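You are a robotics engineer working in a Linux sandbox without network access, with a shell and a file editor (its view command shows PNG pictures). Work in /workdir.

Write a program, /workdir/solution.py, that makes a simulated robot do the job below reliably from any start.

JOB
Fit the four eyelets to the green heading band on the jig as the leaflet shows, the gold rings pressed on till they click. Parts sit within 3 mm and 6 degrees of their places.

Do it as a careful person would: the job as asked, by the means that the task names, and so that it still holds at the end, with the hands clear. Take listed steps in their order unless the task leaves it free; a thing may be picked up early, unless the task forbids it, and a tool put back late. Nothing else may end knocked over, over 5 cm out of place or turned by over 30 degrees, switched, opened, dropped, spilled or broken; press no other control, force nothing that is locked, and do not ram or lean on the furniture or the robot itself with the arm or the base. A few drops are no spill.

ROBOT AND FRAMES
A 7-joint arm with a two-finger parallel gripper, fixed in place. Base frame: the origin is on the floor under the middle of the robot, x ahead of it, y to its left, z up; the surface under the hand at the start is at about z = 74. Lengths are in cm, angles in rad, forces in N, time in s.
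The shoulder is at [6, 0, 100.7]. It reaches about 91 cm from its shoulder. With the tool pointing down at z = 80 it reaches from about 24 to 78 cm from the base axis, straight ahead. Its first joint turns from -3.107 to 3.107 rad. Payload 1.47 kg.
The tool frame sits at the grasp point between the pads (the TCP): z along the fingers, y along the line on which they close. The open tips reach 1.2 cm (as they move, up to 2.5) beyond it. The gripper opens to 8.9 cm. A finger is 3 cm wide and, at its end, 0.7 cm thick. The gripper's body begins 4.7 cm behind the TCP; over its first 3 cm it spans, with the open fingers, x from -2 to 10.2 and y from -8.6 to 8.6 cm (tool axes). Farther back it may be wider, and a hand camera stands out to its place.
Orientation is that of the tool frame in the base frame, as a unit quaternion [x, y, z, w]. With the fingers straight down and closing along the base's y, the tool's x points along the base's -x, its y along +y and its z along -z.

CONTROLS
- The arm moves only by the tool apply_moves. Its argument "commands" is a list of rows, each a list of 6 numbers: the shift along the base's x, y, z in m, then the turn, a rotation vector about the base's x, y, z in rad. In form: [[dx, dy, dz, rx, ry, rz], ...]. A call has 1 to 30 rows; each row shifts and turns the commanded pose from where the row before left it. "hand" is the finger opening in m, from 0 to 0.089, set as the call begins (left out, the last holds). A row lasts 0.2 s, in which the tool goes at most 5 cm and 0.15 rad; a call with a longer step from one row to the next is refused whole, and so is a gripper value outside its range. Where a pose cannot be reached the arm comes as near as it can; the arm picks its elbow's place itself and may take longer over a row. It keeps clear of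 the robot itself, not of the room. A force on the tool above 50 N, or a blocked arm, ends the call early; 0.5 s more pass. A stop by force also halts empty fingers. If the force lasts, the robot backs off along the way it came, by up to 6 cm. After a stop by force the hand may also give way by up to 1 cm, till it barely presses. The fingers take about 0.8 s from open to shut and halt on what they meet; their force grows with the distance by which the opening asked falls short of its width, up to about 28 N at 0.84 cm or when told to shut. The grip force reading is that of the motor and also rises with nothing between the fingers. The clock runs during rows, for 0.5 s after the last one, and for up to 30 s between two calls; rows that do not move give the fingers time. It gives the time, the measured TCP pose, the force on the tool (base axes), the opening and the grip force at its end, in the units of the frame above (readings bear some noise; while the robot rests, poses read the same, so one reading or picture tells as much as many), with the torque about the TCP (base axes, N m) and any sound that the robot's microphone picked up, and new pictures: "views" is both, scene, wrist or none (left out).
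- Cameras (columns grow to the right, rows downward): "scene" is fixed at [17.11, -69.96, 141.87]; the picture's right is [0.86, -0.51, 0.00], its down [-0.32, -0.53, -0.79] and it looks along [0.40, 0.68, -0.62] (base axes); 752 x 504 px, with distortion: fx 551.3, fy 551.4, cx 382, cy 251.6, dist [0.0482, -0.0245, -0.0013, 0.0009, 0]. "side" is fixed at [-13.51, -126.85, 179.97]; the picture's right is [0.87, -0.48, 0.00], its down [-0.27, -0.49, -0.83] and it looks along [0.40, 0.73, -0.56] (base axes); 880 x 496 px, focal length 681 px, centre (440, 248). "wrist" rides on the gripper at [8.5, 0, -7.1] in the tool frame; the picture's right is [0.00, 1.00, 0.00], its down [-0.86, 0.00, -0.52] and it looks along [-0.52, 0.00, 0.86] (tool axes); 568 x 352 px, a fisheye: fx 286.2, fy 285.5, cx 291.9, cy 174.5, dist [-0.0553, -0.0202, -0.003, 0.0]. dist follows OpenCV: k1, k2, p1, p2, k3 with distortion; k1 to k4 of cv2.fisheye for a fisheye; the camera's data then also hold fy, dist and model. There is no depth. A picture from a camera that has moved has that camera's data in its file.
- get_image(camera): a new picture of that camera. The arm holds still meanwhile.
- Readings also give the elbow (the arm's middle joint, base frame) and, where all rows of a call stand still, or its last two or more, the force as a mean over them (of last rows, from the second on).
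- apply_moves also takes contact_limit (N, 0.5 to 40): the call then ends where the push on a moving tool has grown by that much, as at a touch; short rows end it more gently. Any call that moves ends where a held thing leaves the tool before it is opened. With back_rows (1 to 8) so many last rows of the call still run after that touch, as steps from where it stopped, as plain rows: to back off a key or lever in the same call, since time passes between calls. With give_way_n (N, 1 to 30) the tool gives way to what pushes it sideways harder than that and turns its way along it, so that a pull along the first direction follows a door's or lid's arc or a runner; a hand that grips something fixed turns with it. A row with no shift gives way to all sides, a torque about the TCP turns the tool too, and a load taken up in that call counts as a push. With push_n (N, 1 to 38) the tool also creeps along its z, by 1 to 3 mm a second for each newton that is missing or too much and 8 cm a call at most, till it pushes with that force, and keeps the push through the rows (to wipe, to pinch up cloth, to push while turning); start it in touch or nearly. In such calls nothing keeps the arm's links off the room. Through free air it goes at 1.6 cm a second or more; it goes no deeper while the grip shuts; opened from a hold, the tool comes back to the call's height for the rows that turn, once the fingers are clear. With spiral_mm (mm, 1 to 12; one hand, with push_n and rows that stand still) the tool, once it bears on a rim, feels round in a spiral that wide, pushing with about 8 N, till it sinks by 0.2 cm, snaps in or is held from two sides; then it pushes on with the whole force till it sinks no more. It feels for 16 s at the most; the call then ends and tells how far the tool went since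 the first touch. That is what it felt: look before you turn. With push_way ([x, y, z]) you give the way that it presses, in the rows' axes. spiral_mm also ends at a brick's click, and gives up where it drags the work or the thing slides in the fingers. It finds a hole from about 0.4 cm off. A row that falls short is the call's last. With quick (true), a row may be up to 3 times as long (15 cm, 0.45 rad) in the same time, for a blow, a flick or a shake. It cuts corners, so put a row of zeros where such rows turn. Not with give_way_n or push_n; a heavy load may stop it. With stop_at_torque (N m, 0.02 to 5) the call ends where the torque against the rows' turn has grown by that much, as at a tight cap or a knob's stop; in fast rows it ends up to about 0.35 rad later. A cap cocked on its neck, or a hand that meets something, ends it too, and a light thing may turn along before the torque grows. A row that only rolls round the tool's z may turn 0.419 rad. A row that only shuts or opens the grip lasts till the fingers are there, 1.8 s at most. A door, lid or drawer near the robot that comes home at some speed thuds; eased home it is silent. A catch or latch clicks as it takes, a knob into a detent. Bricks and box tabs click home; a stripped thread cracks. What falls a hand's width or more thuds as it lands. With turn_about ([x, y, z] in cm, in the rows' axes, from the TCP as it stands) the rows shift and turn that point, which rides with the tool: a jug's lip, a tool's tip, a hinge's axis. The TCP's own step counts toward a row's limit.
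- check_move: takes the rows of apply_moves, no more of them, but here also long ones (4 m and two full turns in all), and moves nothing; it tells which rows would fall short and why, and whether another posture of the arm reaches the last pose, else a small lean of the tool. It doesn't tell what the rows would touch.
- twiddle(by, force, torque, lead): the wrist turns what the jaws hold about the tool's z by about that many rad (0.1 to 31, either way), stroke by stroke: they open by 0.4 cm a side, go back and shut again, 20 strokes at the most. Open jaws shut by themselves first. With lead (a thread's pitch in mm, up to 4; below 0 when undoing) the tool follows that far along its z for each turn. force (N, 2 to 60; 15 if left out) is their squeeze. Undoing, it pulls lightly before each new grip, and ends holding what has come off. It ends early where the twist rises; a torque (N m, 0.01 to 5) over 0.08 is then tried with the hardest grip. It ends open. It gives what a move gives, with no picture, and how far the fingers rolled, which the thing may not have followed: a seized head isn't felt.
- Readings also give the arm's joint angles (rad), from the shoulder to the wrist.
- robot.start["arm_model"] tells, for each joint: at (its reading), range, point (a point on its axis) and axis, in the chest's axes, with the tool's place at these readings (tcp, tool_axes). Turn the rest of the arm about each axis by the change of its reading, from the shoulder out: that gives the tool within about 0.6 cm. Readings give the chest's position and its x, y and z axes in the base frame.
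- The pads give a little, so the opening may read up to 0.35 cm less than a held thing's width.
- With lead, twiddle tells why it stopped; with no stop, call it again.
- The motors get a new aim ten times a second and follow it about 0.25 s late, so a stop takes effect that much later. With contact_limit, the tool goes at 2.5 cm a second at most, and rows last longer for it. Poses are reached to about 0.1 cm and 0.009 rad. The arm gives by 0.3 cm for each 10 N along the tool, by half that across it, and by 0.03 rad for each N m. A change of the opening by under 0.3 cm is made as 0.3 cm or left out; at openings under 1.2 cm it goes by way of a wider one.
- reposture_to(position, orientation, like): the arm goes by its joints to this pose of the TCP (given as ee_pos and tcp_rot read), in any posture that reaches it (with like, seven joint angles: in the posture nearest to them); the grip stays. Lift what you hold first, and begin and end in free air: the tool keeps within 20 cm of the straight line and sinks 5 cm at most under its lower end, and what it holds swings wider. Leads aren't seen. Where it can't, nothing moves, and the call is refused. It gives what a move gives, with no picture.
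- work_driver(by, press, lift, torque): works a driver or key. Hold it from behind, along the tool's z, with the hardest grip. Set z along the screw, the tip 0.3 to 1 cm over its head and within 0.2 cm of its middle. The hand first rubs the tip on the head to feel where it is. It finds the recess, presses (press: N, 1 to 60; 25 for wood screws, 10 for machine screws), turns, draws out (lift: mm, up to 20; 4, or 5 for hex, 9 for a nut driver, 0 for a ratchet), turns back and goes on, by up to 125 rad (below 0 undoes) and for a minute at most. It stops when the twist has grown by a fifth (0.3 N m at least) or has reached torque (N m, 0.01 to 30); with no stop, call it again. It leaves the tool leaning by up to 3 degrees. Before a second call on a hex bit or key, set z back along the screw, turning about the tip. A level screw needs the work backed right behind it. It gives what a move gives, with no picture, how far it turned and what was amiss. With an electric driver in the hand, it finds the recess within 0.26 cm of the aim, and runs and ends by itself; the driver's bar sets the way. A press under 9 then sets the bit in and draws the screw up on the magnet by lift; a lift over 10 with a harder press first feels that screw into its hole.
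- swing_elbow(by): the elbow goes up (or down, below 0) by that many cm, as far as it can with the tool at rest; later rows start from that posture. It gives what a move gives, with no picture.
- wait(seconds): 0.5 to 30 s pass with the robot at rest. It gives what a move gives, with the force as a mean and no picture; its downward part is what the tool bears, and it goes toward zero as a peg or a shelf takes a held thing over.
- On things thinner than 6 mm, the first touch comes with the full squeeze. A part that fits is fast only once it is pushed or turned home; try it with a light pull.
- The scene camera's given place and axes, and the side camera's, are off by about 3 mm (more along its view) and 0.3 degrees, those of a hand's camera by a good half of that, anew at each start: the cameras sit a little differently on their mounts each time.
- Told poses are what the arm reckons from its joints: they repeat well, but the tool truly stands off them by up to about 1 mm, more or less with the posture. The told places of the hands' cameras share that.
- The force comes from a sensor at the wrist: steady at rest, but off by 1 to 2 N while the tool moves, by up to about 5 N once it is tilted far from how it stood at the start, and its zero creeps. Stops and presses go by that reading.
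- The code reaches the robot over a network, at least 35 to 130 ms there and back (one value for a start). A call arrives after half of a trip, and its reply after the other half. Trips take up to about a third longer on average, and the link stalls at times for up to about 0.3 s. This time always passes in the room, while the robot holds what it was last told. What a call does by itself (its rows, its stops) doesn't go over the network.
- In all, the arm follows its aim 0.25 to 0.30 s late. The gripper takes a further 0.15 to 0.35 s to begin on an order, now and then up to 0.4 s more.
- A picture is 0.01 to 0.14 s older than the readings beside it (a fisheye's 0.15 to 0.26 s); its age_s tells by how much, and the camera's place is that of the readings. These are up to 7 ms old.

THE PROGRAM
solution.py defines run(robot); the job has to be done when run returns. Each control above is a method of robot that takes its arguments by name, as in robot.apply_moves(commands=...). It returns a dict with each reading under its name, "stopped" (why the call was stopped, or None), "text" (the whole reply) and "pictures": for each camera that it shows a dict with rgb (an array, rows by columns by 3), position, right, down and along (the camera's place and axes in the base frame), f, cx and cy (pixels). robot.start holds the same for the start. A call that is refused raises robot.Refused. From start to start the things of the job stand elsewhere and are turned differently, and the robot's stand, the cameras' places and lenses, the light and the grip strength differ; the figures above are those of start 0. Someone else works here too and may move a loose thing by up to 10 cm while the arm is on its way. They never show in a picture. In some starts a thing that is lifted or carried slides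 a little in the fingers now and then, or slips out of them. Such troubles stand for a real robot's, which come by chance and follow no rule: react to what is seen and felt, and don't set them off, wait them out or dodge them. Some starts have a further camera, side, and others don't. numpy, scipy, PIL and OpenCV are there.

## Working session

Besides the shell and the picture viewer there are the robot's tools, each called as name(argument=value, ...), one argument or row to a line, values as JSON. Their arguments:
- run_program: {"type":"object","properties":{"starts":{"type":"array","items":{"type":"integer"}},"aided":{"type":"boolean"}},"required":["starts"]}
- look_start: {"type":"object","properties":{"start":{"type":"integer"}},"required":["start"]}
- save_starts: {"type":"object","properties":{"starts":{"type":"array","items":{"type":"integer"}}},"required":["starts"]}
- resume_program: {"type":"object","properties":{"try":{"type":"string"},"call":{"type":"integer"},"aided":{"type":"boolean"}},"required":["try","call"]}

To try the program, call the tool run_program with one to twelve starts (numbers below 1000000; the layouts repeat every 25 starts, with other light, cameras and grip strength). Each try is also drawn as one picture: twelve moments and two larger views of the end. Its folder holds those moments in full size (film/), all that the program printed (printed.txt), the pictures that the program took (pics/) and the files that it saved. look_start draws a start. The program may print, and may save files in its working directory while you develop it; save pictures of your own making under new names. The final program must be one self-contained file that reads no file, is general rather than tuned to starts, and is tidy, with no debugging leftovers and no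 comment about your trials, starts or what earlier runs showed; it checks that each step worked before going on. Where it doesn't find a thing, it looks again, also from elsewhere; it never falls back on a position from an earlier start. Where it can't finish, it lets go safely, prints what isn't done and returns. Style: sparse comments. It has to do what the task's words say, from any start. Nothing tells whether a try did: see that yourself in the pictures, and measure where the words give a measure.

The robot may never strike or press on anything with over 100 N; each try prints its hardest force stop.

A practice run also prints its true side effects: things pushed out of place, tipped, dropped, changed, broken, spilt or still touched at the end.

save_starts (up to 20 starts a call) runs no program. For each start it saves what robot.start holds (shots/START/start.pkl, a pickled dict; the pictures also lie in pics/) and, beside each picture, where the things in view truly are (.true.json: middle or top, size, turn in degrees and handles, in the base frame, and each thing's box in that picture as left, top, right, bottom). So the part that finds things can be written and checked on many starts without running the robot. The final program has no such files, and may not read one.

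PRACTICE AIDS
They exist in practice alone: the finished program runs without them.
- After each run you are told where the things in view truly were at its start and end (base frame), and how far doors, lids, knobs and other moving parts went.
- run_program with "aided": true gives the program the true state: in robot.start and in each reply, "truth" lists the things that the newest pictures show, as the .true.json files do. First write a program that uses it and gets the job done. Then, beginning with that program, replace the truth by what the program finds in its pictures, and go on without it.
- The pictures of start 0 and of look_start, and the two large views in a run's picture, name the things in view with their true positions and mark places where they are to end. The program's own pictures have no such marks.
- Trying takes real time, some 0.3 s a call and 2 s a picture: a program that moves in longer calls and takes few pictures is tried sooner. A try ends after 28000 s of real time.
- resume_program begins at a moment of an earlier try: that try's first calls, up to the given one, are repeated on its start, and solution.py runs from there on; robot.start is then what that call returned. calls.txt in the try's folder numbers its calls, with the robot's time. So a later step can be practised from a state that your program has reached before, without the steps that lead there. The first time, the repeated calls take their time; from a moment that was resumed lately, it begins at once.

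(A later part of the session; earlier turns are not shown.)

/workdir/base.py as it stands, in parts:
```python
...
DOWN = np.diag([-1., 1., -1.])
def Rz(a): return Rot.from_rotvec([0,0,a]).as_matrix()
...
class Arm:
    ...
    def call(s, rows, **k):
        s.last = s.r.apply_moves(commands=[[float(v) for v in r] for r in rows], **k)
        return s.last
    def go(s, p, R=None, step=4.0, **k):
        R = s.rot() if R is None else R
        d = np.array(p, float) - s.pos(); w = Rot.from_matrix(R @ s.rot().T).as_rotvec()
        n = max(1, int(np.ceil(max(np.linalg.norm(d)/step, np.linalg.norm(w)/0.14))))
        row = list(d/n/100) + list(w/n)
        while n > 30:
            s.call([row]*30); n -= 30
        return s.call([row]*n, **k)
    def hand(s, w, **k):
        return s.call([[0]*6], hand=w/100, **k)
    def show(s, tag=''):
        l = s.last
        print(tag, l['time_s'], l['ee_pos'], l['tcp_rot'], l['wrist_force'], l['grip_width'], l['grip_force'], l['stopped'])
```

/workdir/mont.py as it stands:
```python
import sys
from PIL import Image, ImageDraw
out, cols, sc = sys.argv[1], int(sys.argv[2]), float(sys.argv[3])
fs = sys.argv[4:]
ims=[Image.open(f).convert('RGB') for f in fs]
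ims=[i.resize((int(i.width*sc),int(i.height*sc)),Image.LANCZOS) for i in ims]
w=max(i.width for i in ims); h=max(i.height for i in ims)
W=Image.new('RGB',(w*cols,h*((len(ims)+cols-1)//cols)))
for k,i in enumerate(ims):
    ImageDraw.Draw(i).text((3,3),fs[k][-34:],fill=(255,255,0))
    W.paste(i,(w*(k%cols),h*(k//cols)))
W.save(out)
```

run_program(
  starts=[0],
  aided=true,
)

```text
start 0: the program ran to its end; ended at 249 s after 179 calls; force stops 0; side effects: none; picture: runs/004_start0/film.png
truly, at the start (base frame, cm): collar ring middle [72.4, 28.0, 74.7], turned -176.0 degrees; collar ring middle [40.9, 36.4, 74.7], turned 6.0 degrees; collar ring middle [58.6, 46.5, 74.7], turned 36.0 degrees; collar ring middle [74.4, 40.4, 74.7], turned 58.0 degrees; heading band middle [68.2, 0.0, 75.8], turned -90.0 degrees; face ring middle [55.2, -32.7, 75.3], turned -80.0 degrees; face ring middle [55.2, -39.5, 75.3], turned -90.0 degrees; face ring middle [63.9, -30.4, 75.3], turned -94.0 degrees; face ring middle [64.2, -39.8, 75.3], turned -90.0 degrees
truly, at the end (base frame, cm): collar ring middle [55.1, -15.0, 76.2], turned -108.0 degrees; collar ring middle [55.1, -5.0, 76.2], turned 6.0 degrees; collar ring middle [55.2, 5.0, 76.2], turned 84.0 degrees; collar ring middle [55.2, 15.0, 76.2], turned 117.0 degrees; heading band middle [55.1, 0.0, 76.1], turned -90.0 degrees; face ring middle [55.2, 15.0, 76.8], turned -77.0 degrees; face ring middle [55.2, 5.0, 76.7], turned -90.0 degrees; face ring middle [55.1, -5.0, 76.7], turned -95.0 degrees; face ring middle [55.1, -15.0, 76.8], turned -88.0 degrees; eyelet leaflet middle [92.8, -10.2, 87.3], turned -88.0 degrees
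 4.9] 3.08 0.5 None
    {'ft_torque': [0.09, 0.11, 0.01], 'joint angles': [-0.328, 0.391, 0.035, 2.061, -0.023, 0.682, -1.854]} 
   height [ 0.1  -0.02  1.09]
press 236.7 [55.31, -15.02, 79.68] [0.706, 0.708, 0.001, 0.004] [-1.1, -0.5, 6.6] 3.08 0.1 None
    {'ft_torque': [0.09, 0.12, 0.01], 'joint angles': [-0.328, 0.391, 0.035, 2.061, -0.023, 0.682, -1.854]} 
   height [ 0.11 -0.02  1.08]
press 237.5 [55.34, -15.03, 79.69] [0.706, 0.708, 0.001, 0.004] [-2.7, -0.1, 10.1] 3.11 0.6 None
    {'ft_torque': [0.12, 0.2, 0.0], 'joint angles': [-0.328, 0.393, 0.033, 2.059, -0.023, 0.684, -1.854]} 
   height [ 0.14 -0.03  1.09]
press 238.3 [55.39, -15.05, 79.68] [0.706, 0.708, 0.001, 0.003] [-3.2, 0.2, 11.9] 3.11 1.2 None
    {'ft_torque': [0.13, 0.25, 0.0], 'joint angles': [-0.328, 0.394, 0.033, 2.058, -0.023, 0.684, -1.854]} 
   height [ 0.19 -0.05  1.08]
press 239.1 [55.41, -15.06, 79.65] [0.706, 0.708, 0.0, 0.001] [-3.9, 0.1, 15.2] 3.19 2.5 None
    {'ft_torque': [0.1, 0.26, 0.02], 'joint angles': [-0.328, 0.398, 0.035, 2.051, -0.023, 0.693, -1.852]} 
   height [ 0.21 -0.06  1.05]
press 240.7 [55.5, -15.11, 79.48] [0.707, 0.708, 0.001, 0.004] [-1.0, -0.5, 14.1] 3.81 2.2 None
    {'ft_torque': [0.06, 0.14, 0.0], 'joint angles': [-0.33, 0.4, 0.035, 2.054, -0.023, 0.681, -1.854]} 
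   height [ 0.3  -0.11  0.88]
press 242.0 [55.59, -15.14, 79.64] [0.706, 0.708, 0.002, 0.007] [-2.2, -0.7, 18.3] 2.83 6.3 None
    {'ft_torque': [0.15, 0.14, 0.05], 'joint angles': [-0.328, 0.398, 0.033, 2.054, -0.026, 0.677, -1.852]} 
   height [ 0.39 -0.14  1.04]
press 244.0 [55.62, -15.16, 79.32] [0.707, 0.708, 0.001, 0.007] [-2.0, -1.1, 17.9] 4.17 7.4 None
    {'ft_torque': [0.14, 0.15, 0.02], 'joint angles': [-0.326, 0.405, 0.033, 2.053, -0.028, 0.672, -1.848]} 
   height [ 0.42 -0.16  0.72]
press 244.8 [55.76, -15.18, 79.54] [0.706, 0.708, 0.003, 0.008] [0.4, 0.3, 18.9] 2.88 2.5 None
    {'ft_torque': [-0.06, 0.03, 0.0], 'joint angles': [-0.328, 0.403, 0.035, 2.051, -0.026, 0.672, -1.85]} 
   height [ 0.56 -0.18  0.94]
press 245.8 [55.78, -15.19, 79.52] [0.706, 0.708, 0.002, 0.008] [-1.1, -0.2, 22.4] 2.91 3.7 None
    {'ft_torque': [-0.03, 0.14, 0.0], 'joint angles': [-0.326, 0.405, 0.033, 2.049, -0.028, 0.674, -1.848]} 
   height [ 0.58 -0.19  0.92]
press 246.6 [55.8, -15.19, 79.51] [0.706, 0.708, 0.002, 0.007] [-1.9, 0.8, 24.4] 2.91 3.7 None
    {'ft_torque': [0.04, 0.17, -0.01], 'joint angles': [-0.328, 0.407, 0.035, 2.047, -0.026, 0.675, -1.85]} 
   height [ 0.6  -0.19  0.91]
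```

```bash
cd /workdir/runs/004_start0; python3 - <<'EOF'
import re
t=open('printed.txt').read()
t=re.sub(r"\n    \{'ft_torque': (\[.*?\]), 'joint angles': (\[.*?\])",r" \1",t)
t=t.replace('\n   height',' h').replace('the force on the tool changed by as much as was asked; the commanded pose now lies on the row\'s line, as far along as the tool got','')
t=re.sub(r'\nstopped in row \d+: ','',t)
t=re.sub(r'(\] )\[[^\]]*,[^\]]*,[^\]]*,[^\]]*\] ',r'\1',t)
print(t[:14000])
EOF
ls pics/*wrist.png | tr '\n' ' ' | sed 's/pics.//g; s/_wrist.png//g'
```

```text
cal 3.8 [52.93, 0.04, 90.08] [0.0, -0.3, 0.0] 8.88 0.1 None
    {'mean force': [0.08, -0.26, -0.14], 'ft_torque': [0.04, 0.01, 0.0], 'joint angles': [0.188, 0.072, -0.192, 2.161, 0.017, 0.902, -2.854]} 
cal 8.0 [55.18, 0.07, 89.98] [-0.1, -0.2, -0.1] 8.88 0.1 None
    {'mean force': [0.0, -0.18, -0.06], 'ft_torque': [0.02, -0.01, 0.0], 'joint angles': [0.232, 0.15, -0.241, 2.065, 0.045, 0.929, -1.606]} 
cal 10.8 [55.18, 4.99, 81.0] [0.2, -0.1, 0.1] 8.88 0.0 None
    {'mean force': [0.12, -0.19, 0.03], 'ft_torque': [0.02, 0.03, -0.01], 'joint angles': [0.276, 0.312, -0.178, 2.14, 0.086, 0.693, -1.532]} 
cal 15.4 [57.02, -0.06, 89.94] [-0.2, -0.2, 0.1] 8.88 0.1 None
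    {'mean force': [-0.22, -0.11, 0.05], 'ft_torque': [0.02, -0.03, 0.0], 'joint angles': [0.436, 0.227, -0.466, 1.988, 0.126, 0.953, -0.098]} 
cal 18.1 [55.95, -0.0, 81.0] [0.1, -0.1, 0.3] 8.88 0.1 None
    {'mean force': [0.03, -0.11, 0.28], 'ft_torque': [0.01, 0.02, 0.0], 'joint angles': [0.407, 0.356, -0.419, 2.107, 0.206, 0.723, -0.14]} 
cal 22.7 [55.24, -5.02, 81.99] [-0.1, 0.1, 0.0] 8.88 0.2 None
    {'mean force': [-0.16, -0.01, -0.06], 'ft_torque': [-0.01, -0.02, 0.01], 'joint angles': [0.595, 0.384, -0.724, 2.117, 0.368, 0.761, 1.189]} 
above 29.1 [72.67, 28.19, 82.15] [0.1, 0.0, 0.0] 5.01 0.1 None
    {'mean force': [0.06, -0.11, -0.02], 'ft_torque': [0.01, 0.02, 0.01], 'joint angles': [0.55, 0.93, -0.248, 1.148, 0.253, 0.897, -0.126]} 
down 32.3 [72.63, 28.08, 77.08] [0.1, 0.0, -0.2] 5.01 0.1 None [0.0, 0.01, 0.02]} 
grip 34.2 [72.68, 28.12, 77.17] [0.4, 0.4, 2.2] 2.97 27.9 None
    {'mean force': [0.1, 0.09, 1.05], 'ft_torque': [-0.03, 0.01, 0.01], 'joint angles': [0.548, 0.991, -0.23, 1.192, 0.264, 0.775, -0.127]} 
lift 35.2 [72.59, 28.01, 84.07] [0.4, -0.2, -0.1] 2.97 27.7 None [0.02, 0.06, 0.01]} 
over 40.1 [55.1, -14.64, 80.44] [0.2, -0.3, -0.2] 2.97 28.0 None [0.05, 0.03, 0.01]} 
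place 43.0 [55.23, -14.72, 78.63] [0.1, -0.1, 0.3] 2.97 27.9 stopped in row 11:  [0.03, 0.04, 0.02], 'stopped in row 11': ""}  h [ 0.03       -0.01426714 -0.0341948 ]
above 49.4 [40.89, 36.39, 81.89] [-0.1, -0.1, 0.0] 4.96 0.0 None
    {'mean force': [-0.07, -0.12, 0.02], 'ft_torque': [0.01, -0.01, 0.0], 'joint angles': [0.578, 0.328, 0.237, 2.089, -0.112, 0.737, -0.686]} 
down 52.3 [40.87, 36.48, 76.96] [0.2, 0.0, 0.4] 4.96 0.1 None [0.01, 0.03, 0.01]} 
grip 54.2 [40.86, 36.46, 76.99] [0.1, -0.2, 0.2] 3.0 27.5 None
    {'mean force': [0.13, -0.1, 0.25], 'ft_torque': [0.03, 0.02, 0.01], 'joint angles': [0.627, 0.431, 0.183, 2.105, -0.133, 0.618, -0.667]} 
lift 55.2 [40.83, 36.34, 83.83] [0.4, -0.2, -0.2] 3.0 27.6 None [0.04, 0.06, 0.0]} 
over 59.8 [55.19, -4.96, 80.17] [0.1, 0.0, 0.3] 3.0 28.2 None [0.0, 0.0, 0.01]} 
place 62.6 [55.2, -5.01, 78.48] [0.1, 0.0, 0.6] 3.0 27.5 stopped in row 11:  [0.03, 0.02, 0.0], 'stopped in row 11': ""}  h [ 0.         -0.01        0.06466667]
above 69.3 [58.95, 46.72, 82.18] [0.3, 0.0, 0.0] 5.01 0.1 None
    {'mean force': [0.29, -0.08, -0.08], 'ft_torque': [0.0, 0.04, 0.02], 'joint angles': [0.752, 0.831, -0.042, 1.304, 0.038, 0.81, -0.019]} 
down 73.7 [58.79, 46.72, 77.11] [0.3, 0.0, 0.0] 5.01 0.0 None [0.01, 0.03, 0.02]} 
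grip 75.4 [58.79, 46.7, 77.17] [0.3, 0.0, 0.8] 3.0 28.2 None
    {'mean force': [0.28, -0.01, 0.44], 'ft_torque': [0.0, -0.01, 0.02], 'joint angles': [0.742, 0.902, -0.028, 1.33, 0.045, 0.703, -0.026]} 
lift 76.6 [58.83, 46.73, 84.17] [0.2, -0.1, 0.0] 3.0 28.0 None [0.01, 0.03, 0.01]} 
over 81.2 [55.17, 5.24, 80.41] [0.2, -0.1, 0.1] 3.0 27.8 None [0.0, 0.03, 0.01]} 
place 84.2 [55.2, 5.22, 78.67] [0.1, -0.3, 0.6] 3.0 27.8 stopped in row 11:  [0.03, 0.03, 0.01], 'stopped in row 11': ""}  h [-3.89726893e-15 -7.42671388e-02  5.80520057e-03]
above 90.1 [74.2, 40.22, 82.34] [0.3, -0.4, -0.2] 5.04 0.1 None
    {'mean force': [0.26, -0.34, -0.19], 'ft_torque': [0.07, 0.03, 0.05], 'joint angles': [0.625, 1.047, -0.162, 1.03, 0.213, 0.632, -0.106]} 
down 94.7 [74.08, 40.2, 77.28] [0.2, 0.1, -0.1] 5.04 0.0 None [0.0, 0.02, 0.01]} 
grip 96.1 [74.08, 40.22, 77.33] [0.0, 0.0, -0.1] 3.05 28.0 None
    {'mean force': [0.16, -0.05, -0.14], 'ft_torque': [0.01, 0.01, 0.01], 'joint angles': [0.621, 1.124, -0.15, 1.04, 0.216, 0.534, -0.106]} 
lift 97.2 [74.07, 40.22, 84.27] [0.1, 0.0, -0.3] 3.05 27.3 None [0.01, 0.0, 0.01]} 
over 101.4 [55.23, 14.55, 80.55] [0.3, -0.5, -0.3] 3.05 28.1 None [0.09, 0.04, 0.01]} 
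place 103.6 [55.2, 14.63, 79.45] [0.0, -0.3, -0.3] 3.05 28.2 stopped in row 8:  [0.05, -0.01, 0.01], 'stopped in row 8': ""}  h [ 2.06362231e-15 -1.80226518e-02  6.27649442e-01]
down 111.4 [68.17, 0.04, 77.42] [0.1, -0.2, 0.5] 8.01 0.0 None [0.04, 0.0, 0.0]} 
pre 112.6 [68.18, 0.02, 77.43] [-0.1, -0.2, 0.3] 6.41 0.0 None
    {'mean force': [-0.18, -0.32, 0.32], 'ft_torque': [0.03, -0.02, 0.0], 'joint angles': [-0.04, 0.744, 0.052, 1.545, -0.047, 0.857, -1.539]} 
grip 113.8 [68.19, 0.02, 77.43] [-0.1, 0.0, 0.3] 5.99 4.3 None
    {'mean force': [-0.11, -0.25, 0.33], 'ft_torque': [-0.03, -0.01, 0.01], 'joint angles': [-0.04, 0.744, 0.052, 1.545, -0.047, 0.857, -1.539]} 
lift 115.6 [68.16, 0.04, 82.52] [-0.3, -0.4, -0.4] 5.99 3.7 None [0.07, -0.04, 0.0]} 
over 119.2 [55.17, 0.03, 79.42] [-0.2, -0.5, -0.3] 5.99 4.3 None [0.09, -0.03, 0.0]} 
place 122.1 [55.18, -0.04, 77.73] [-0.3, -0.3, 0.5] 5.99 4.1 stopped in row 11:  [0.01, -0.04, -0.01], 'stopped in row 11': ""}  h [-0.02 -0.04  0.02]
down 130.1 [55.17, -32.67, 77.32] [-0.1, -0.3, 0.3] 5.96 0.0 None [0.05, 0.0, 0.0]} 
grip 132.0 [55.17, -32.68, 77.36] [-0.1, -0.2, 0.3] 4.4 27.3 None
    {'mean force': [-0.15, -0.32, 0.39], 'ft_torque': [0.04, -0.01, 0.01], 'joint angles': [-0.543, 0.648, -0.052, 1.716, 0.049, 0.78, -2.189]} 
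lift 133.1 [55.23, -32.69, 83.34] [0.1, -0.2, 0.1] 4.4 27.5 None [0.03, 0.01, 0.0]} 
over 137.8 [55.16, 14.93, 80.15] [-0.3, -0.2, 0.2] 4.4 27.4 None [0.03, -0.05, 0.01]} 
place 140.1 [55.2, 15.03, 78.83] [-0.1, -0.4, 1.1] 4.4 27.8 stopped in row 8:  [0.06, 0.0, 0.0], 'stopped in row 8': ""}  h [0.   0.03 0.23]
press 140.9 [55.23, 15.04, 78.83] [-0.1, -0.3, 2.6] 4.4 27.3 None [0.06, -0.03, 0.0]}  h [0.03 0.04 0.23]
press 141.7 [55.26, 15.02, 78.82] [-1.6, -0.7, 6.6] 4.4 27.5 None [0.03, -0.01, -0.01]}  h [0.06 0.02 0.22]
press 142.5 [55.26, 15.02, 78.82] [-0.2, -0.5, 7.4] 4.4 27.2 None [0.05, -0.01, 0.0]}  h [0.06 0.02 0.22]
press 143.3 [55.26, 15.03, 78.81] [-2.0, -1.0, 11.1] 4.4 28.1 None [0.03, 0.06, 0.0]}  h [0.06 0.03 0.21]
press 144.3 [55.27, 15.03, 78.81] [-2.9, -1.4, 12.8] 4.4 28.3 None [0.04, 0.08, 0.0]}  h [0.07 0.03 0.21]
press 145.1 [55.3, 15.04, 78.8] [-4.7, -1.9, 16.4] 4.4 27.6 None [0.02, 0.11, -0.01]}  h [0.1  0.04 0.2 ]
press 145.9 [55.3, 15.04, 78.79] [-6.0, -2.1, 18.4] 4.4 27.3 None [-0.01, 0.15, -0.01]}  h [0.1  0.04 0.19]
press 146.7 [55.31, 15.06, 78.64] [-6.8, -2.2, 19.5] 4.4 27.3 None [-0.01, 0.17, -0.06]}  h [0.11 0.06 0.04]
down 156.4 [55.22, -39.55, 77.46] [-0.3, -0.3, 0.2] 5.99 0.1 None [0.05, -0.03, 0.01]} 
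grip 158.4 [55.22, -39.55, 77.45] [-0.1, -0.2, 0.2] 4.48 27.8 None
    {'mean force': [-0.26, -0.26, 0.31], 'ft_torque': [0.04, -0.02, 0.0], 'joint angles': [-0.632, 0.773, -0.059, 1.492, 0.056, 0.876, -2.281]} 
lift 159.5 [55.22, -39.38, 83.38] [0.1, -0.5, 0.1] 4.48 27.8 None [0.08, 0.02, 0.0]} 
over 165.7 [55.16, 4.95, 80.09] [-0.2, -0.5, 0.0] 4.48 27.4 None [0.07, -0.02, 0.0]} 
place 167.9 [55.19, 5.02, 78.94] [-0.1, -0.4, 0.5] 4.48 27.4 stopped in row 8:  [0.06, -0.02, 0.0], 'stopped in row 8': ""}  h [-0.01  0.02  0.34]
press 168.7 [55.2, 5.02, 78.93] [-0.4, -0.5, 2.5] 4.48 27.8 None [0.06, 0.0, 0.0]}  h [0.   0.02 0.33]
press 169.5 [55.24, 5.02, 78.92] [-1.7, -0.6, 6.5] 4.48 27.9 None [0.04, 0.05, -0.01]}  h [0.04 0.02 0.32]
press 170.3 [55.26, 5.01, 78.91] [-1.5, -1.2, 8.0] 4.48 28.0 None [0.03, 0.06, 0.0]}  h [0.06 0.01 0.31]
press 171.1 [55.27, 5.01, 78.9] [-2.3, -0.5, 11.3] 4.48 27.8 None [0.03, 0.1, 0.0]}  h [0.07 0.01 0.3 ]
press 171.9 [55.3, 5.01, 78.9] [-4.4, -1.6, 13.8] 4.48 27.5 None [0.03, 0.11, 0.0]}  h [0.1  0.01 0.3 ]
press 172.7 [55.31, 5.0, 78.88] [-5.6, -0.9, 17.3] 4.48 28.1 None [0.05, 0.15, -0.02]}  h [0.11 0.   0.28]
press 173.5 [55.24, 4.99, 78.82] [-6.7, -1.5, 17.9] 4.48 27.9 None [0.03, 0.19, 0.0], 'heard': 'snap'} 
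heard: snap h [ 0.04 -0.01  0.22]
press 174.3 [55.25, 4.98, 78.81] [-8.7, -2.1, 22.0] 4.48 28.0 None [0.03, 0.27, 0.0]}  h [ 0.05 -0.02  0.21]
down 182.8 [63.87, -30.36, 77.27] [-0.1, -0.3, 0.3] 5.96 0.0 None [0.04, 0.0, 0.0]} 
grip 185.1 [63.87, -30.37, 77.31] [0.1, -0.3, 0.3] 4.48 28.0 None
    {'mean force': [0.06, -0.25, 0.29], 'ft_torque': [0.04, 0.02, 0.0], 'joint angles': [-0.487, 0.852, 0.005, 1.354, -0.005, 0.932, -2.053]} 
lift 186.1 [63.84, -30.35, 83.32] [0.0, -0.5, -0.2] 4.48 27.8 None [0.06, 0.01, 0.0]} 
over 189.8 [55.17, -5.0, 80.15] [-0.2, -0.2, 0.0] 4.48 28.1 None [0.02, -0.02, 0.0]} 
place 192.1 [55.23, -5.02, 78.79] [-0.2, 0.0, 0.5] 4.48 27.7 stopped in row 9:  [0.0, -0.04, 0.01], 'stopped in row 9': ""}  h [ 0.03 -0.02  0.19]
touch 197.6 [55.21, -5.03, 79.68] [-0.3, -0.2, 1.0] 3.08 0.0 stopped in row 7:  [0.04, -0.02, 0.01], 'stopped in row 7': ""}  h [ 0.01 -0.03  1.08]
press 198.4 [55.22, -5.03, 79.68] [-0.4, -0.4, 4.1] 3.08 0.1 None [-0.01, 0.02, 0.0]}  h [ 0.02 -0.03  1.08]
press 199.2 [55.23, -5.02, 79.67] [-1.1, -0.7, 5.9] 3.08 0.1 None [0.03, 0.01, 0.01]}  h [ 0.03 -0.02  1.07]
press 200.0 [55.24, -5.02, 79.66] [-1.9, -0.5, 7.8] 3.08 0.8 None [0.01, 0.03, 0.0]}  h [ 0.04 -0.02  1.06]
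press 200.8 [55.26, -5.02, 79.63] [-3.7, -0.4, 11.5] 3.16 1.6 None [0.01, 0.09, 0.0]}  h [ 0.06 -0.02  1.03]
press 201.6 [55.28, -5.01, 79.62] [-4.8, -0.4, 13.7] 3.19 2.2 None [0.03, 0.12, 0.0]}  h [ 0.08 -0.01  1.02]
press 202.9 [55.48, -5.03, 79.66] [0.2, 0.7, 11.6] 2.91 0.2 None [0.18, 0.05, -0.02]}  h [ 0.28 -0.03  1.06]
press 204.4 [55.59, -5.01, 79.68] [-3.5, 1.1, 20.4] 2.27 4.0 None [0.11, 0.19, 0.0]}  h [ 0.39 -0.01  1.08]
press 205.9 [55.59, -5.03, 79.55] [-2.0, 0.3, 18.2] 3.28 2.3 None [0.06, 0.08, 0.01]}  h [ 0.39 -0.03  0.95]
press 207.4 [55.66, -5.05, 79.43] [-3.4, 0.4, 21.1] 3.81 8.7 None [0.12, 0.16, 0.0]}  h [ 0.46 -0.05  0.83]
press 208.7 [55.57, -5.02, 79.49] [-4.8, 0.8, 23.6] 3.0 3.4 None [0.1, 0.3, 0.0], 'heard': 'snap'} 
heard: snap h [ 0.37 -0.02  0.89]
press 210.6 [55.63, -5.03, 79.42] [-4.7, 0.3, 24.5] 3.39 5.5 None [0.05, 0.29, 0.0]}  h [ 0.43 -0.03  0.82]
press 212.7 [55.67, -5.04, 79.49] [-3.7, 0.4, 24.8] 2.91 0.1 None [0.05, 0.38, 0.01]}  h [ 0.47 -0.04  0.89]
down 219.4 [64.19, -39.81, 77.32] [0.0, -0.7, 0.3] 5.96 0.1 None [0.11, 0.02, 0.01]} 
grip 221.3 [64.21, -39.82, 77.35] [0.0, -0.7, 0.4] 4.48 27.8 None
    {'mean force': [-0.07, -0.58, 0.24], 'ft_torque': [0.1, 0.01, 0.01], 'joint angles': [-0.597, 1.117, -0.009, 0.871, 0.007, 1.161, -2.175]} 
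lift 222.5 [64.19, -39.85, 83.38] [-0.1, -0.2, 0.3] 4.48 27.4 None [0.03, 0.0, 0.0]} 
over 226.4 [55.2, -15.05, 80.12] [-0.2, -0.3, 0.1] 4.48 27.4 None [0.03, -0.02, 0.01]} 
place 228.6 [55.19, -14.96, 78.84] [0.1, -0.5, 1.1] 4.48 28.4 stopped in row 8:  [0.05, 0.04, 0.01], 'stopped in row 8': ""}  h [-0.01  0.04  0.24]
touch 234.1 [55.26, -15.01, 79.71] [-0.2, -0.5, 0.8] 3.08 0.0 stopped in row 7:  [0.07, 0.01, 0.01], 'stopped in row 7': ""}  h [ 0.06 -0.01  1.11]
press 235.1 [55.23, -15.0, 79.69] [0.2, -0.9, 3.0] 3.08 0.1 None [0.08, 0.03, 0.0]}  h [0.03 0.   1.09]
press 235.9 [55.3, -15.02, 79.69] [-0.6, -0.4, 4.9] 3.08 0.5 None [0.09, 0.11, 0.01]}  h [ 0.1  -0.02  1.09]
press 236.7 [55.31, -15.02, 79.68] [-1.1, -0.5, 6.6] 3.08 0.1 None [0.09, 0.12, 0.01]}  h [ 0.11 -0.02  1.08]
press 237.5 [55.34, -15.03, 79.69] [-2.7, -0.1, 10.1] 3.11 0.6 None [0.12, 0.2, 0.0]}  h [ 0.14 -0.03  1.09]
press 238.3 [55.39, -15.05, 79.68] [-3.2, 0.2, 11.9] 3.11 1.2 None [0.13, 0.25, 0.0]}  h [ 0.19 -0.05  1.08]
press 239.1 [55.41, -15.06, 79.65] [-3.9, 0.1, 15.2] 3.19 2.5 None [0.1, 0.26, 0.02]}  h [ 0.21 -0.06  1.05]
press 240.7 [55.5, -15.11, 79.48] [-1.0, -0.5, 14.1] 3.81 2.2 None [0.06, 0.14, 0.0]}  h [ 0.3  -0.11  0.88]
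press 242.0 [55.59, -15.14, 79.64] [-2.2, -0.7, 18.3] 2.83 6.3 None [0.15, 0.14, 0.05]}  h [ 0.39 -0.14  1.04]
press 244.0 [55.62, -15.16, 79.32] [-2.0, -1.1, 17.9] 4.17 7.4 None [0.14, 0.15, 0.02]}  h [ 0.42 -0.16  0.72]
press 244.8 [55.76, -15.18, 79.54] [0.4, 0.3, 18.9] 2.88 2.5 None [-0.06, 0.03, 0.0]}  h [ 0.56 -0.18  0.94]
press 245.8 [55.78, -15.19, 79.52] [-1.1, -0.2, 22.4] 2.91 3.7 None [-0.03, 0.14, 0.0]}  h [ 0.58 -0.19  0.92]
press 246.6 [55.8, -15.19, 79.51] [-1.9, 0.8, 24.4] 2.91 3.7 None [0.04, 0.17, -0.01]}  h [ 0.6  -0.19  0.91]

000 003 007 010 014 017 021 025 029 030 034 035 037 040 045 046 049 051 053 056 061 062 065 067 069 072 077 078 081 083 085 086 092 093 096 097 099 100 104 106 109 110 120 122 123 127 129 132 133 143 144 146 150 151 155 156 157 160 175 176 180 181 185 186 187 190 204 206 
```

```bash
cd /workdir/runs/004_start0/pics; python3 /workdir/mont.py /workdir/tmp/m.png 3 1.1 $(for n in 040 046 049 051 078 083 093 097 099 110 120 206; do echo ${n}_wrist.png; done)
```

```text
(no output)
```

View /workdir/tmp/m.png

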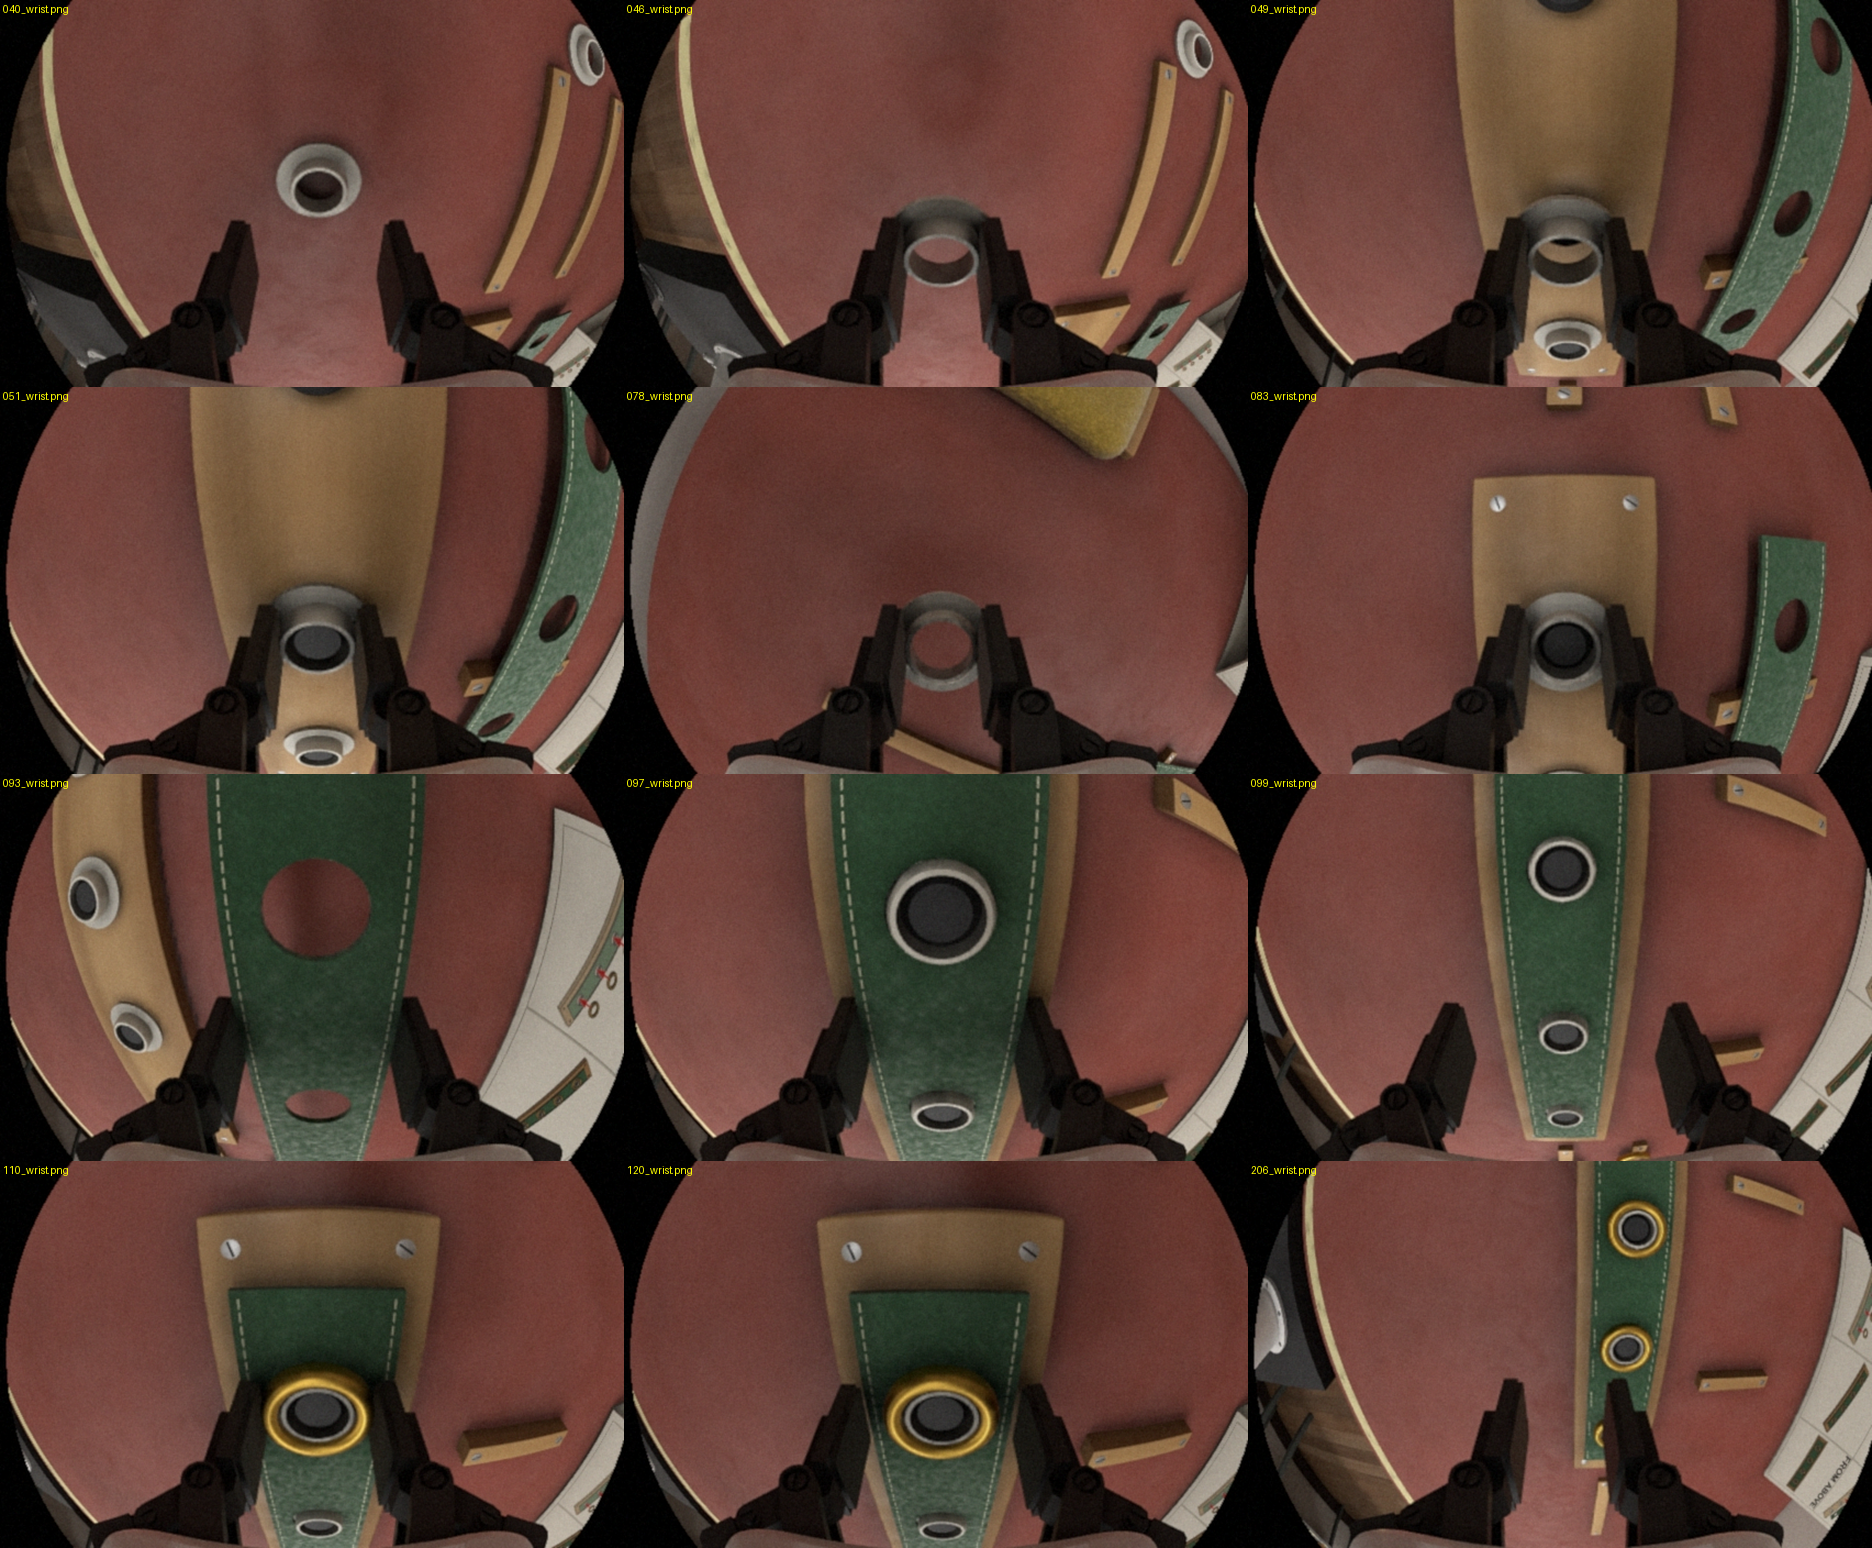

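```bash
cd /workdir; grep -n -E " (137.8|140.1|226.4|228.6|234.1) s" runs/004_start0/calls.txt; cat base.py > solution.py; cat >> solution.py <<'EOF'
def run(robot):
    a = Arm(robot)
    def T_(tag):
        a.show(tag); print('    ',a.last['ft_torque'],a.last.get('mean force'), a.last['text'].split('1.0]]')[-1].replace('\n',' | '))
    T_('start')
    R=Rz(-np.pi/2)@DOWN
    for f in (10,18,26,36):
        a.call([[0]*6]*6,push_n=f,give_way_n=2); T_(f'push {f}')
    a.call([[0]*6]*6,push_n=2,give_way_n=2); T_('ease')
    a.hand(6); T_('open')
    a.go([55.2,15,81],R); a.hand(3.1); a.go([55.2,15,80.2],R);T_('over')
    a.go([55.2,15,79],R,step=0.1,contact_limit=3); T_('touch')
    a.call([[0]*6]*10,push_n=37,views='wrist'); T_('top push')
    a.call([[0,0,0.01,0,0,0]]*4); T_('up')
    a.go([55.2,15,80.2],R);T_('over')
    a.call([[-0.0003,-0.0001,-0.0012,0,0,0]]*30,contact_limit=38,views='wrist'); T_('top rows')
    a.call([[0,0,0.01,0,0,0]]*4); T_('up')
    a.go([55.2,15,79.7],R);T_('over')
    a.call([[-0.0004,-0.00012,-0.0015,0,0,0]]*14,views='wrist'); T_('top plain')
    a.call([[0,0,0.01,0,0,0]]*4); T_('up')
EOF
```

```text
93:93 137.8 s apply_moves
94:94 140.1 s apply_moves
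160:160 226.4 s apply_moves
161:161 228.6 s apply_moves
165:165 234.1 s apply_moves
```

resume_program(
  try="004_start0",
  call=94,
)

```text
start 0: the program ran to its end; ended at 175 s after 18 calls; force stops 0; side effects: none; picture: runs/005_start0/film.png
truly, at the start (base frame, cm): collar ring middle [72.4, 28.0, 74.7], turned -176.0 degrees; collar ring middle [40.9, 36.4, 74.7], turned 6.0 degrees; collar ring middle [58.6, 46.5, 74.7], turned 36.0 degrees; collar ring middle [74.4, 40.4, 74.7], turned 58.0 degrees; heading band middle [68.2, 0.0, 75.8], turned -90.0 degrees; face ring middle [55.2, -32.7, 75.3], turned -80.0 degrees; face ring middle [55.2, -39.5, 75.3], turned -90.0 degrees; face ring middle [63.9, -30.4, 75.3], turned -94.0 degrees; face ring middle [64.2, -39.8, 75.3], turned -90.0 degrees
truly, at the end (base frame, cm): collar ring middle [55.2, -15.0, 76.2], turned -108.0 degrees; collar ring middle [55.2, -5.0, 76.2], turned 8.0 degrees; collar ring middle [55.1, 5.0, 76.2], turned 85.0 degrees; collar ring middle [55.1, 15.0, 76.2], turned 117.0 degrees; heading band middle [55.2, -0.1, 76.1], turned -90.0 degrees; face ring middle [55.1, 15.0, 76.7], turned -78.0 degrees; face ring middle [55.2, -39.5, 75.3], turned -90.0 degrees; face ring middle [63.9, -30.4, 75.3], turned -94.0 degrees; face ring middle [64.2, -39.8, 75.3], turned -90.0 degrees
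.1, 17.8] 4.4 27.9 None
     [-0.01, 0.06, -0.01] [-3.22, -1.46, 16.39] 
push 26 145.5 [55.23, 15.04, 78.63] [0.707, 0.708, 0.007, 0.003] [-1.4, -1.1, 24.6] 4.4 27.2 None
     [-0.03, 0.23, -0.02] [-3.55, -1.35, 23.62]  | heard: snap
push 36 147.3 [55.23, 15.05, 78.62] [0.707, 0.708, 0.007, 0.003] [-1.7, -0.7, 35.1] 4.4 27.1 None
     [-0.01, 0.26, -0.01] [-3.17, -1.36, 33.7] 
ease 149.2 [55.08, 15.01, 78.61] [0.706, 0.708, 0.009, 0.004] [2.2, 0.5, 5.5] 4.4 27.4 None
     [-0.01, 0.05, 0.0] [5.02, 1.43, 8.81] 
open 151.0 [55.08, 15.02, 78.61] [0.706, 0.708, 0.007, 0.004] [-0.1, -0.3, 0.1] 5.99 0.1 None
     [0.05, -0.01, 0.0] [0.17, -0.19, 0.41] 
over 154.2 [55.26, 15.05, 80.14] [0.709, 0.705, 0.0, -0.001] [-0.4, -0.5, -0.1] 3.11 0.0 None
     [0.08, -0.06, 0.0] None 
touch 156.4 [55.25, 15.05, 79.58] [0.706, 0.708, 0.0, 0.003] [-0.4, -0.6, 0.9] 3.11 0.5 stopped in row 8: the force on the tool changed by as much as was asked; the commanded pose now lies on the row's line, as far along as the tool got
     [0.08, 0.0, 0.0] None  | stopped in row 8: the force on the tool changed by as much as was asked; the commanded pose now lies on the row's line, as far along as the tool got
top push 159.0 [55.55, 15.07, 79.46] [0.706, 0.708, -0.003, -0.005] [-11.3, -4.7, 37.2] 3.39 9.0 None
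     [-0.11, 1.06, 0.01] [-9.54, -3.91, 30.75] 
up 160.4 [55.17, 15.05, 81.45] [0.706, 0.708, 0.003, 0.001] [-0.5, -0.3, 0.5] 3.05 0.1 None
     [0.04, -0.06, 0.0] None 
over 161.2 [55.25, 14.97, 80.19] [0.708, 0.706, -0.002, -0.001] [-0.4, -0.3, 0.0] 3.05 0.0 None
     [0.04, -0.03, 0.0] None 
top rows 167.0 [55.14, 14.95, 79.6] [0.708, 0.706, 0.0, 0.0] [-2.4, -1.2, 4.4] 2.52 0.3 stopped in row 26: the force on the tool changed by as much as was asked; the commanded pose now lies on the row's line, as far along as the tool got
     [0.0, 0.1, 0.0] None  | stopped in row 26: the force on the tool changed by as much as was asked; the commanded pose now lies on the row's line, as far along as the tool got
up 168.4 [55.1, 14.94, 83.47] [0.708, 0.706, 0.0, 0.001] [0.0, -0.2, 0.3] 3.11 0.1 None
     [0.03, 0.01, 0.0] None 
over 169.2 [55.25, 15.05, 79.84] [0.708, 0.706, 0.0, 0.001] [-0.1, -0.1, 0.4] 3.11 0.0 None
     [0.03, -0.03, 0.01] None 
top plain 173.1 [55.17, 14.96, 79.55] [0.707, 0.708, 0.003, 0.0] [-5.5, -2.5, 31.2] 2.8 3.4 None
     [-0.02, 0.51, 0.0] None 
up 174.5 [54.62, 14.84, 81.65] [0.706, 0.708, -0.003, 0.001] [0.0, -0.2, 0.2] 3.05 0.0 None
     [0.03, 0.01, -0.01] None
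```

save_starts(
  starts=[25,26,27,28,29,30,31,32,33,34,35,36,37,38,39,51,53,58,60,64],
)

```text
shots/25: start.pkl, pics/000_scene.true.json, pics/000_wrist.true.json, pics/000_side.true.json
shots/26: start.pkl, pics/000_scene.true.json, pics/000_wrist.true.json, pics/000_side.true.json
shots/27: start.pkl, pics/000_scene.true.json, pics/000_wrist.true.json, pics/000_side.true.json
shots/28: start.pkl, pics/000_scene.true.json, pics/000_wrist.true.json, pics/000_side.true.json
shots/29: start.pkl, pics/000_scene.true.json, pics/000_wrist.true.json, pics/000_side.true.json
shots/30: start.pkl, pics/000_scene.true.json, pics/000_wrist.true.json, pics/000_side.true.json
shots/31: start.pkl, pics/000_scene.true.json, pics/000_wrist.true.json, pics/000_side.true.json
shots/32: start.pkl, pics/000_scene.true.json, pics/000_wrist.true.json, pics/000_side.true.json
shots/33: start.pkl, pics/000_scene.true.json, pics/000_wrist.true.json, pics/000_side.true.json
shots/34: start.pkl, pics/000_scene.true.json, pics/000_wrist.true.json, pics/000_side.true.json
shots/35: start.pkl, pics/000_scene.true.json, pics/000_wrist.true.json, pics/000_side.true.json
shots/36: start.pkl, pics/000_scene.true.json, pics/000_wrist.true.json, pics/000_side.true.json
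shots/37: start.pkl, pics/000_scene.true.json, pics/000_wrist.true.json, pics/000_side.true.json
shots/38: start.pkl, pics/000_scene.true.json, pics/000_wrist.true.json, pics/000_side.true.json
shots/39: start.pkl, pics/000_scene.true.json, pics/000_wrist.true.json, pics/000_side.true.json
shots/51: start.pkl, pics/000_scene.true.json, pics/000_wrist.true.json, pics/000_side.true.json
shots/53: start.pkl, pics/000_scene.true.json, pics/000_wrist.true.json, pics/000_side.true.json
shots/58: start.pkl, pics/000_scene.true.json, pics/000_wrist.true.json, pics/000_side.true.json
shots/60: start.pkl, pics/000_scene.true.json, pics/000_wrist.true.json, pics/000_side.true.json
shots/64: start.pkl, pics/000_scene.true.json, pics/000_wrist.true.json, pics/000_side.true.json
```

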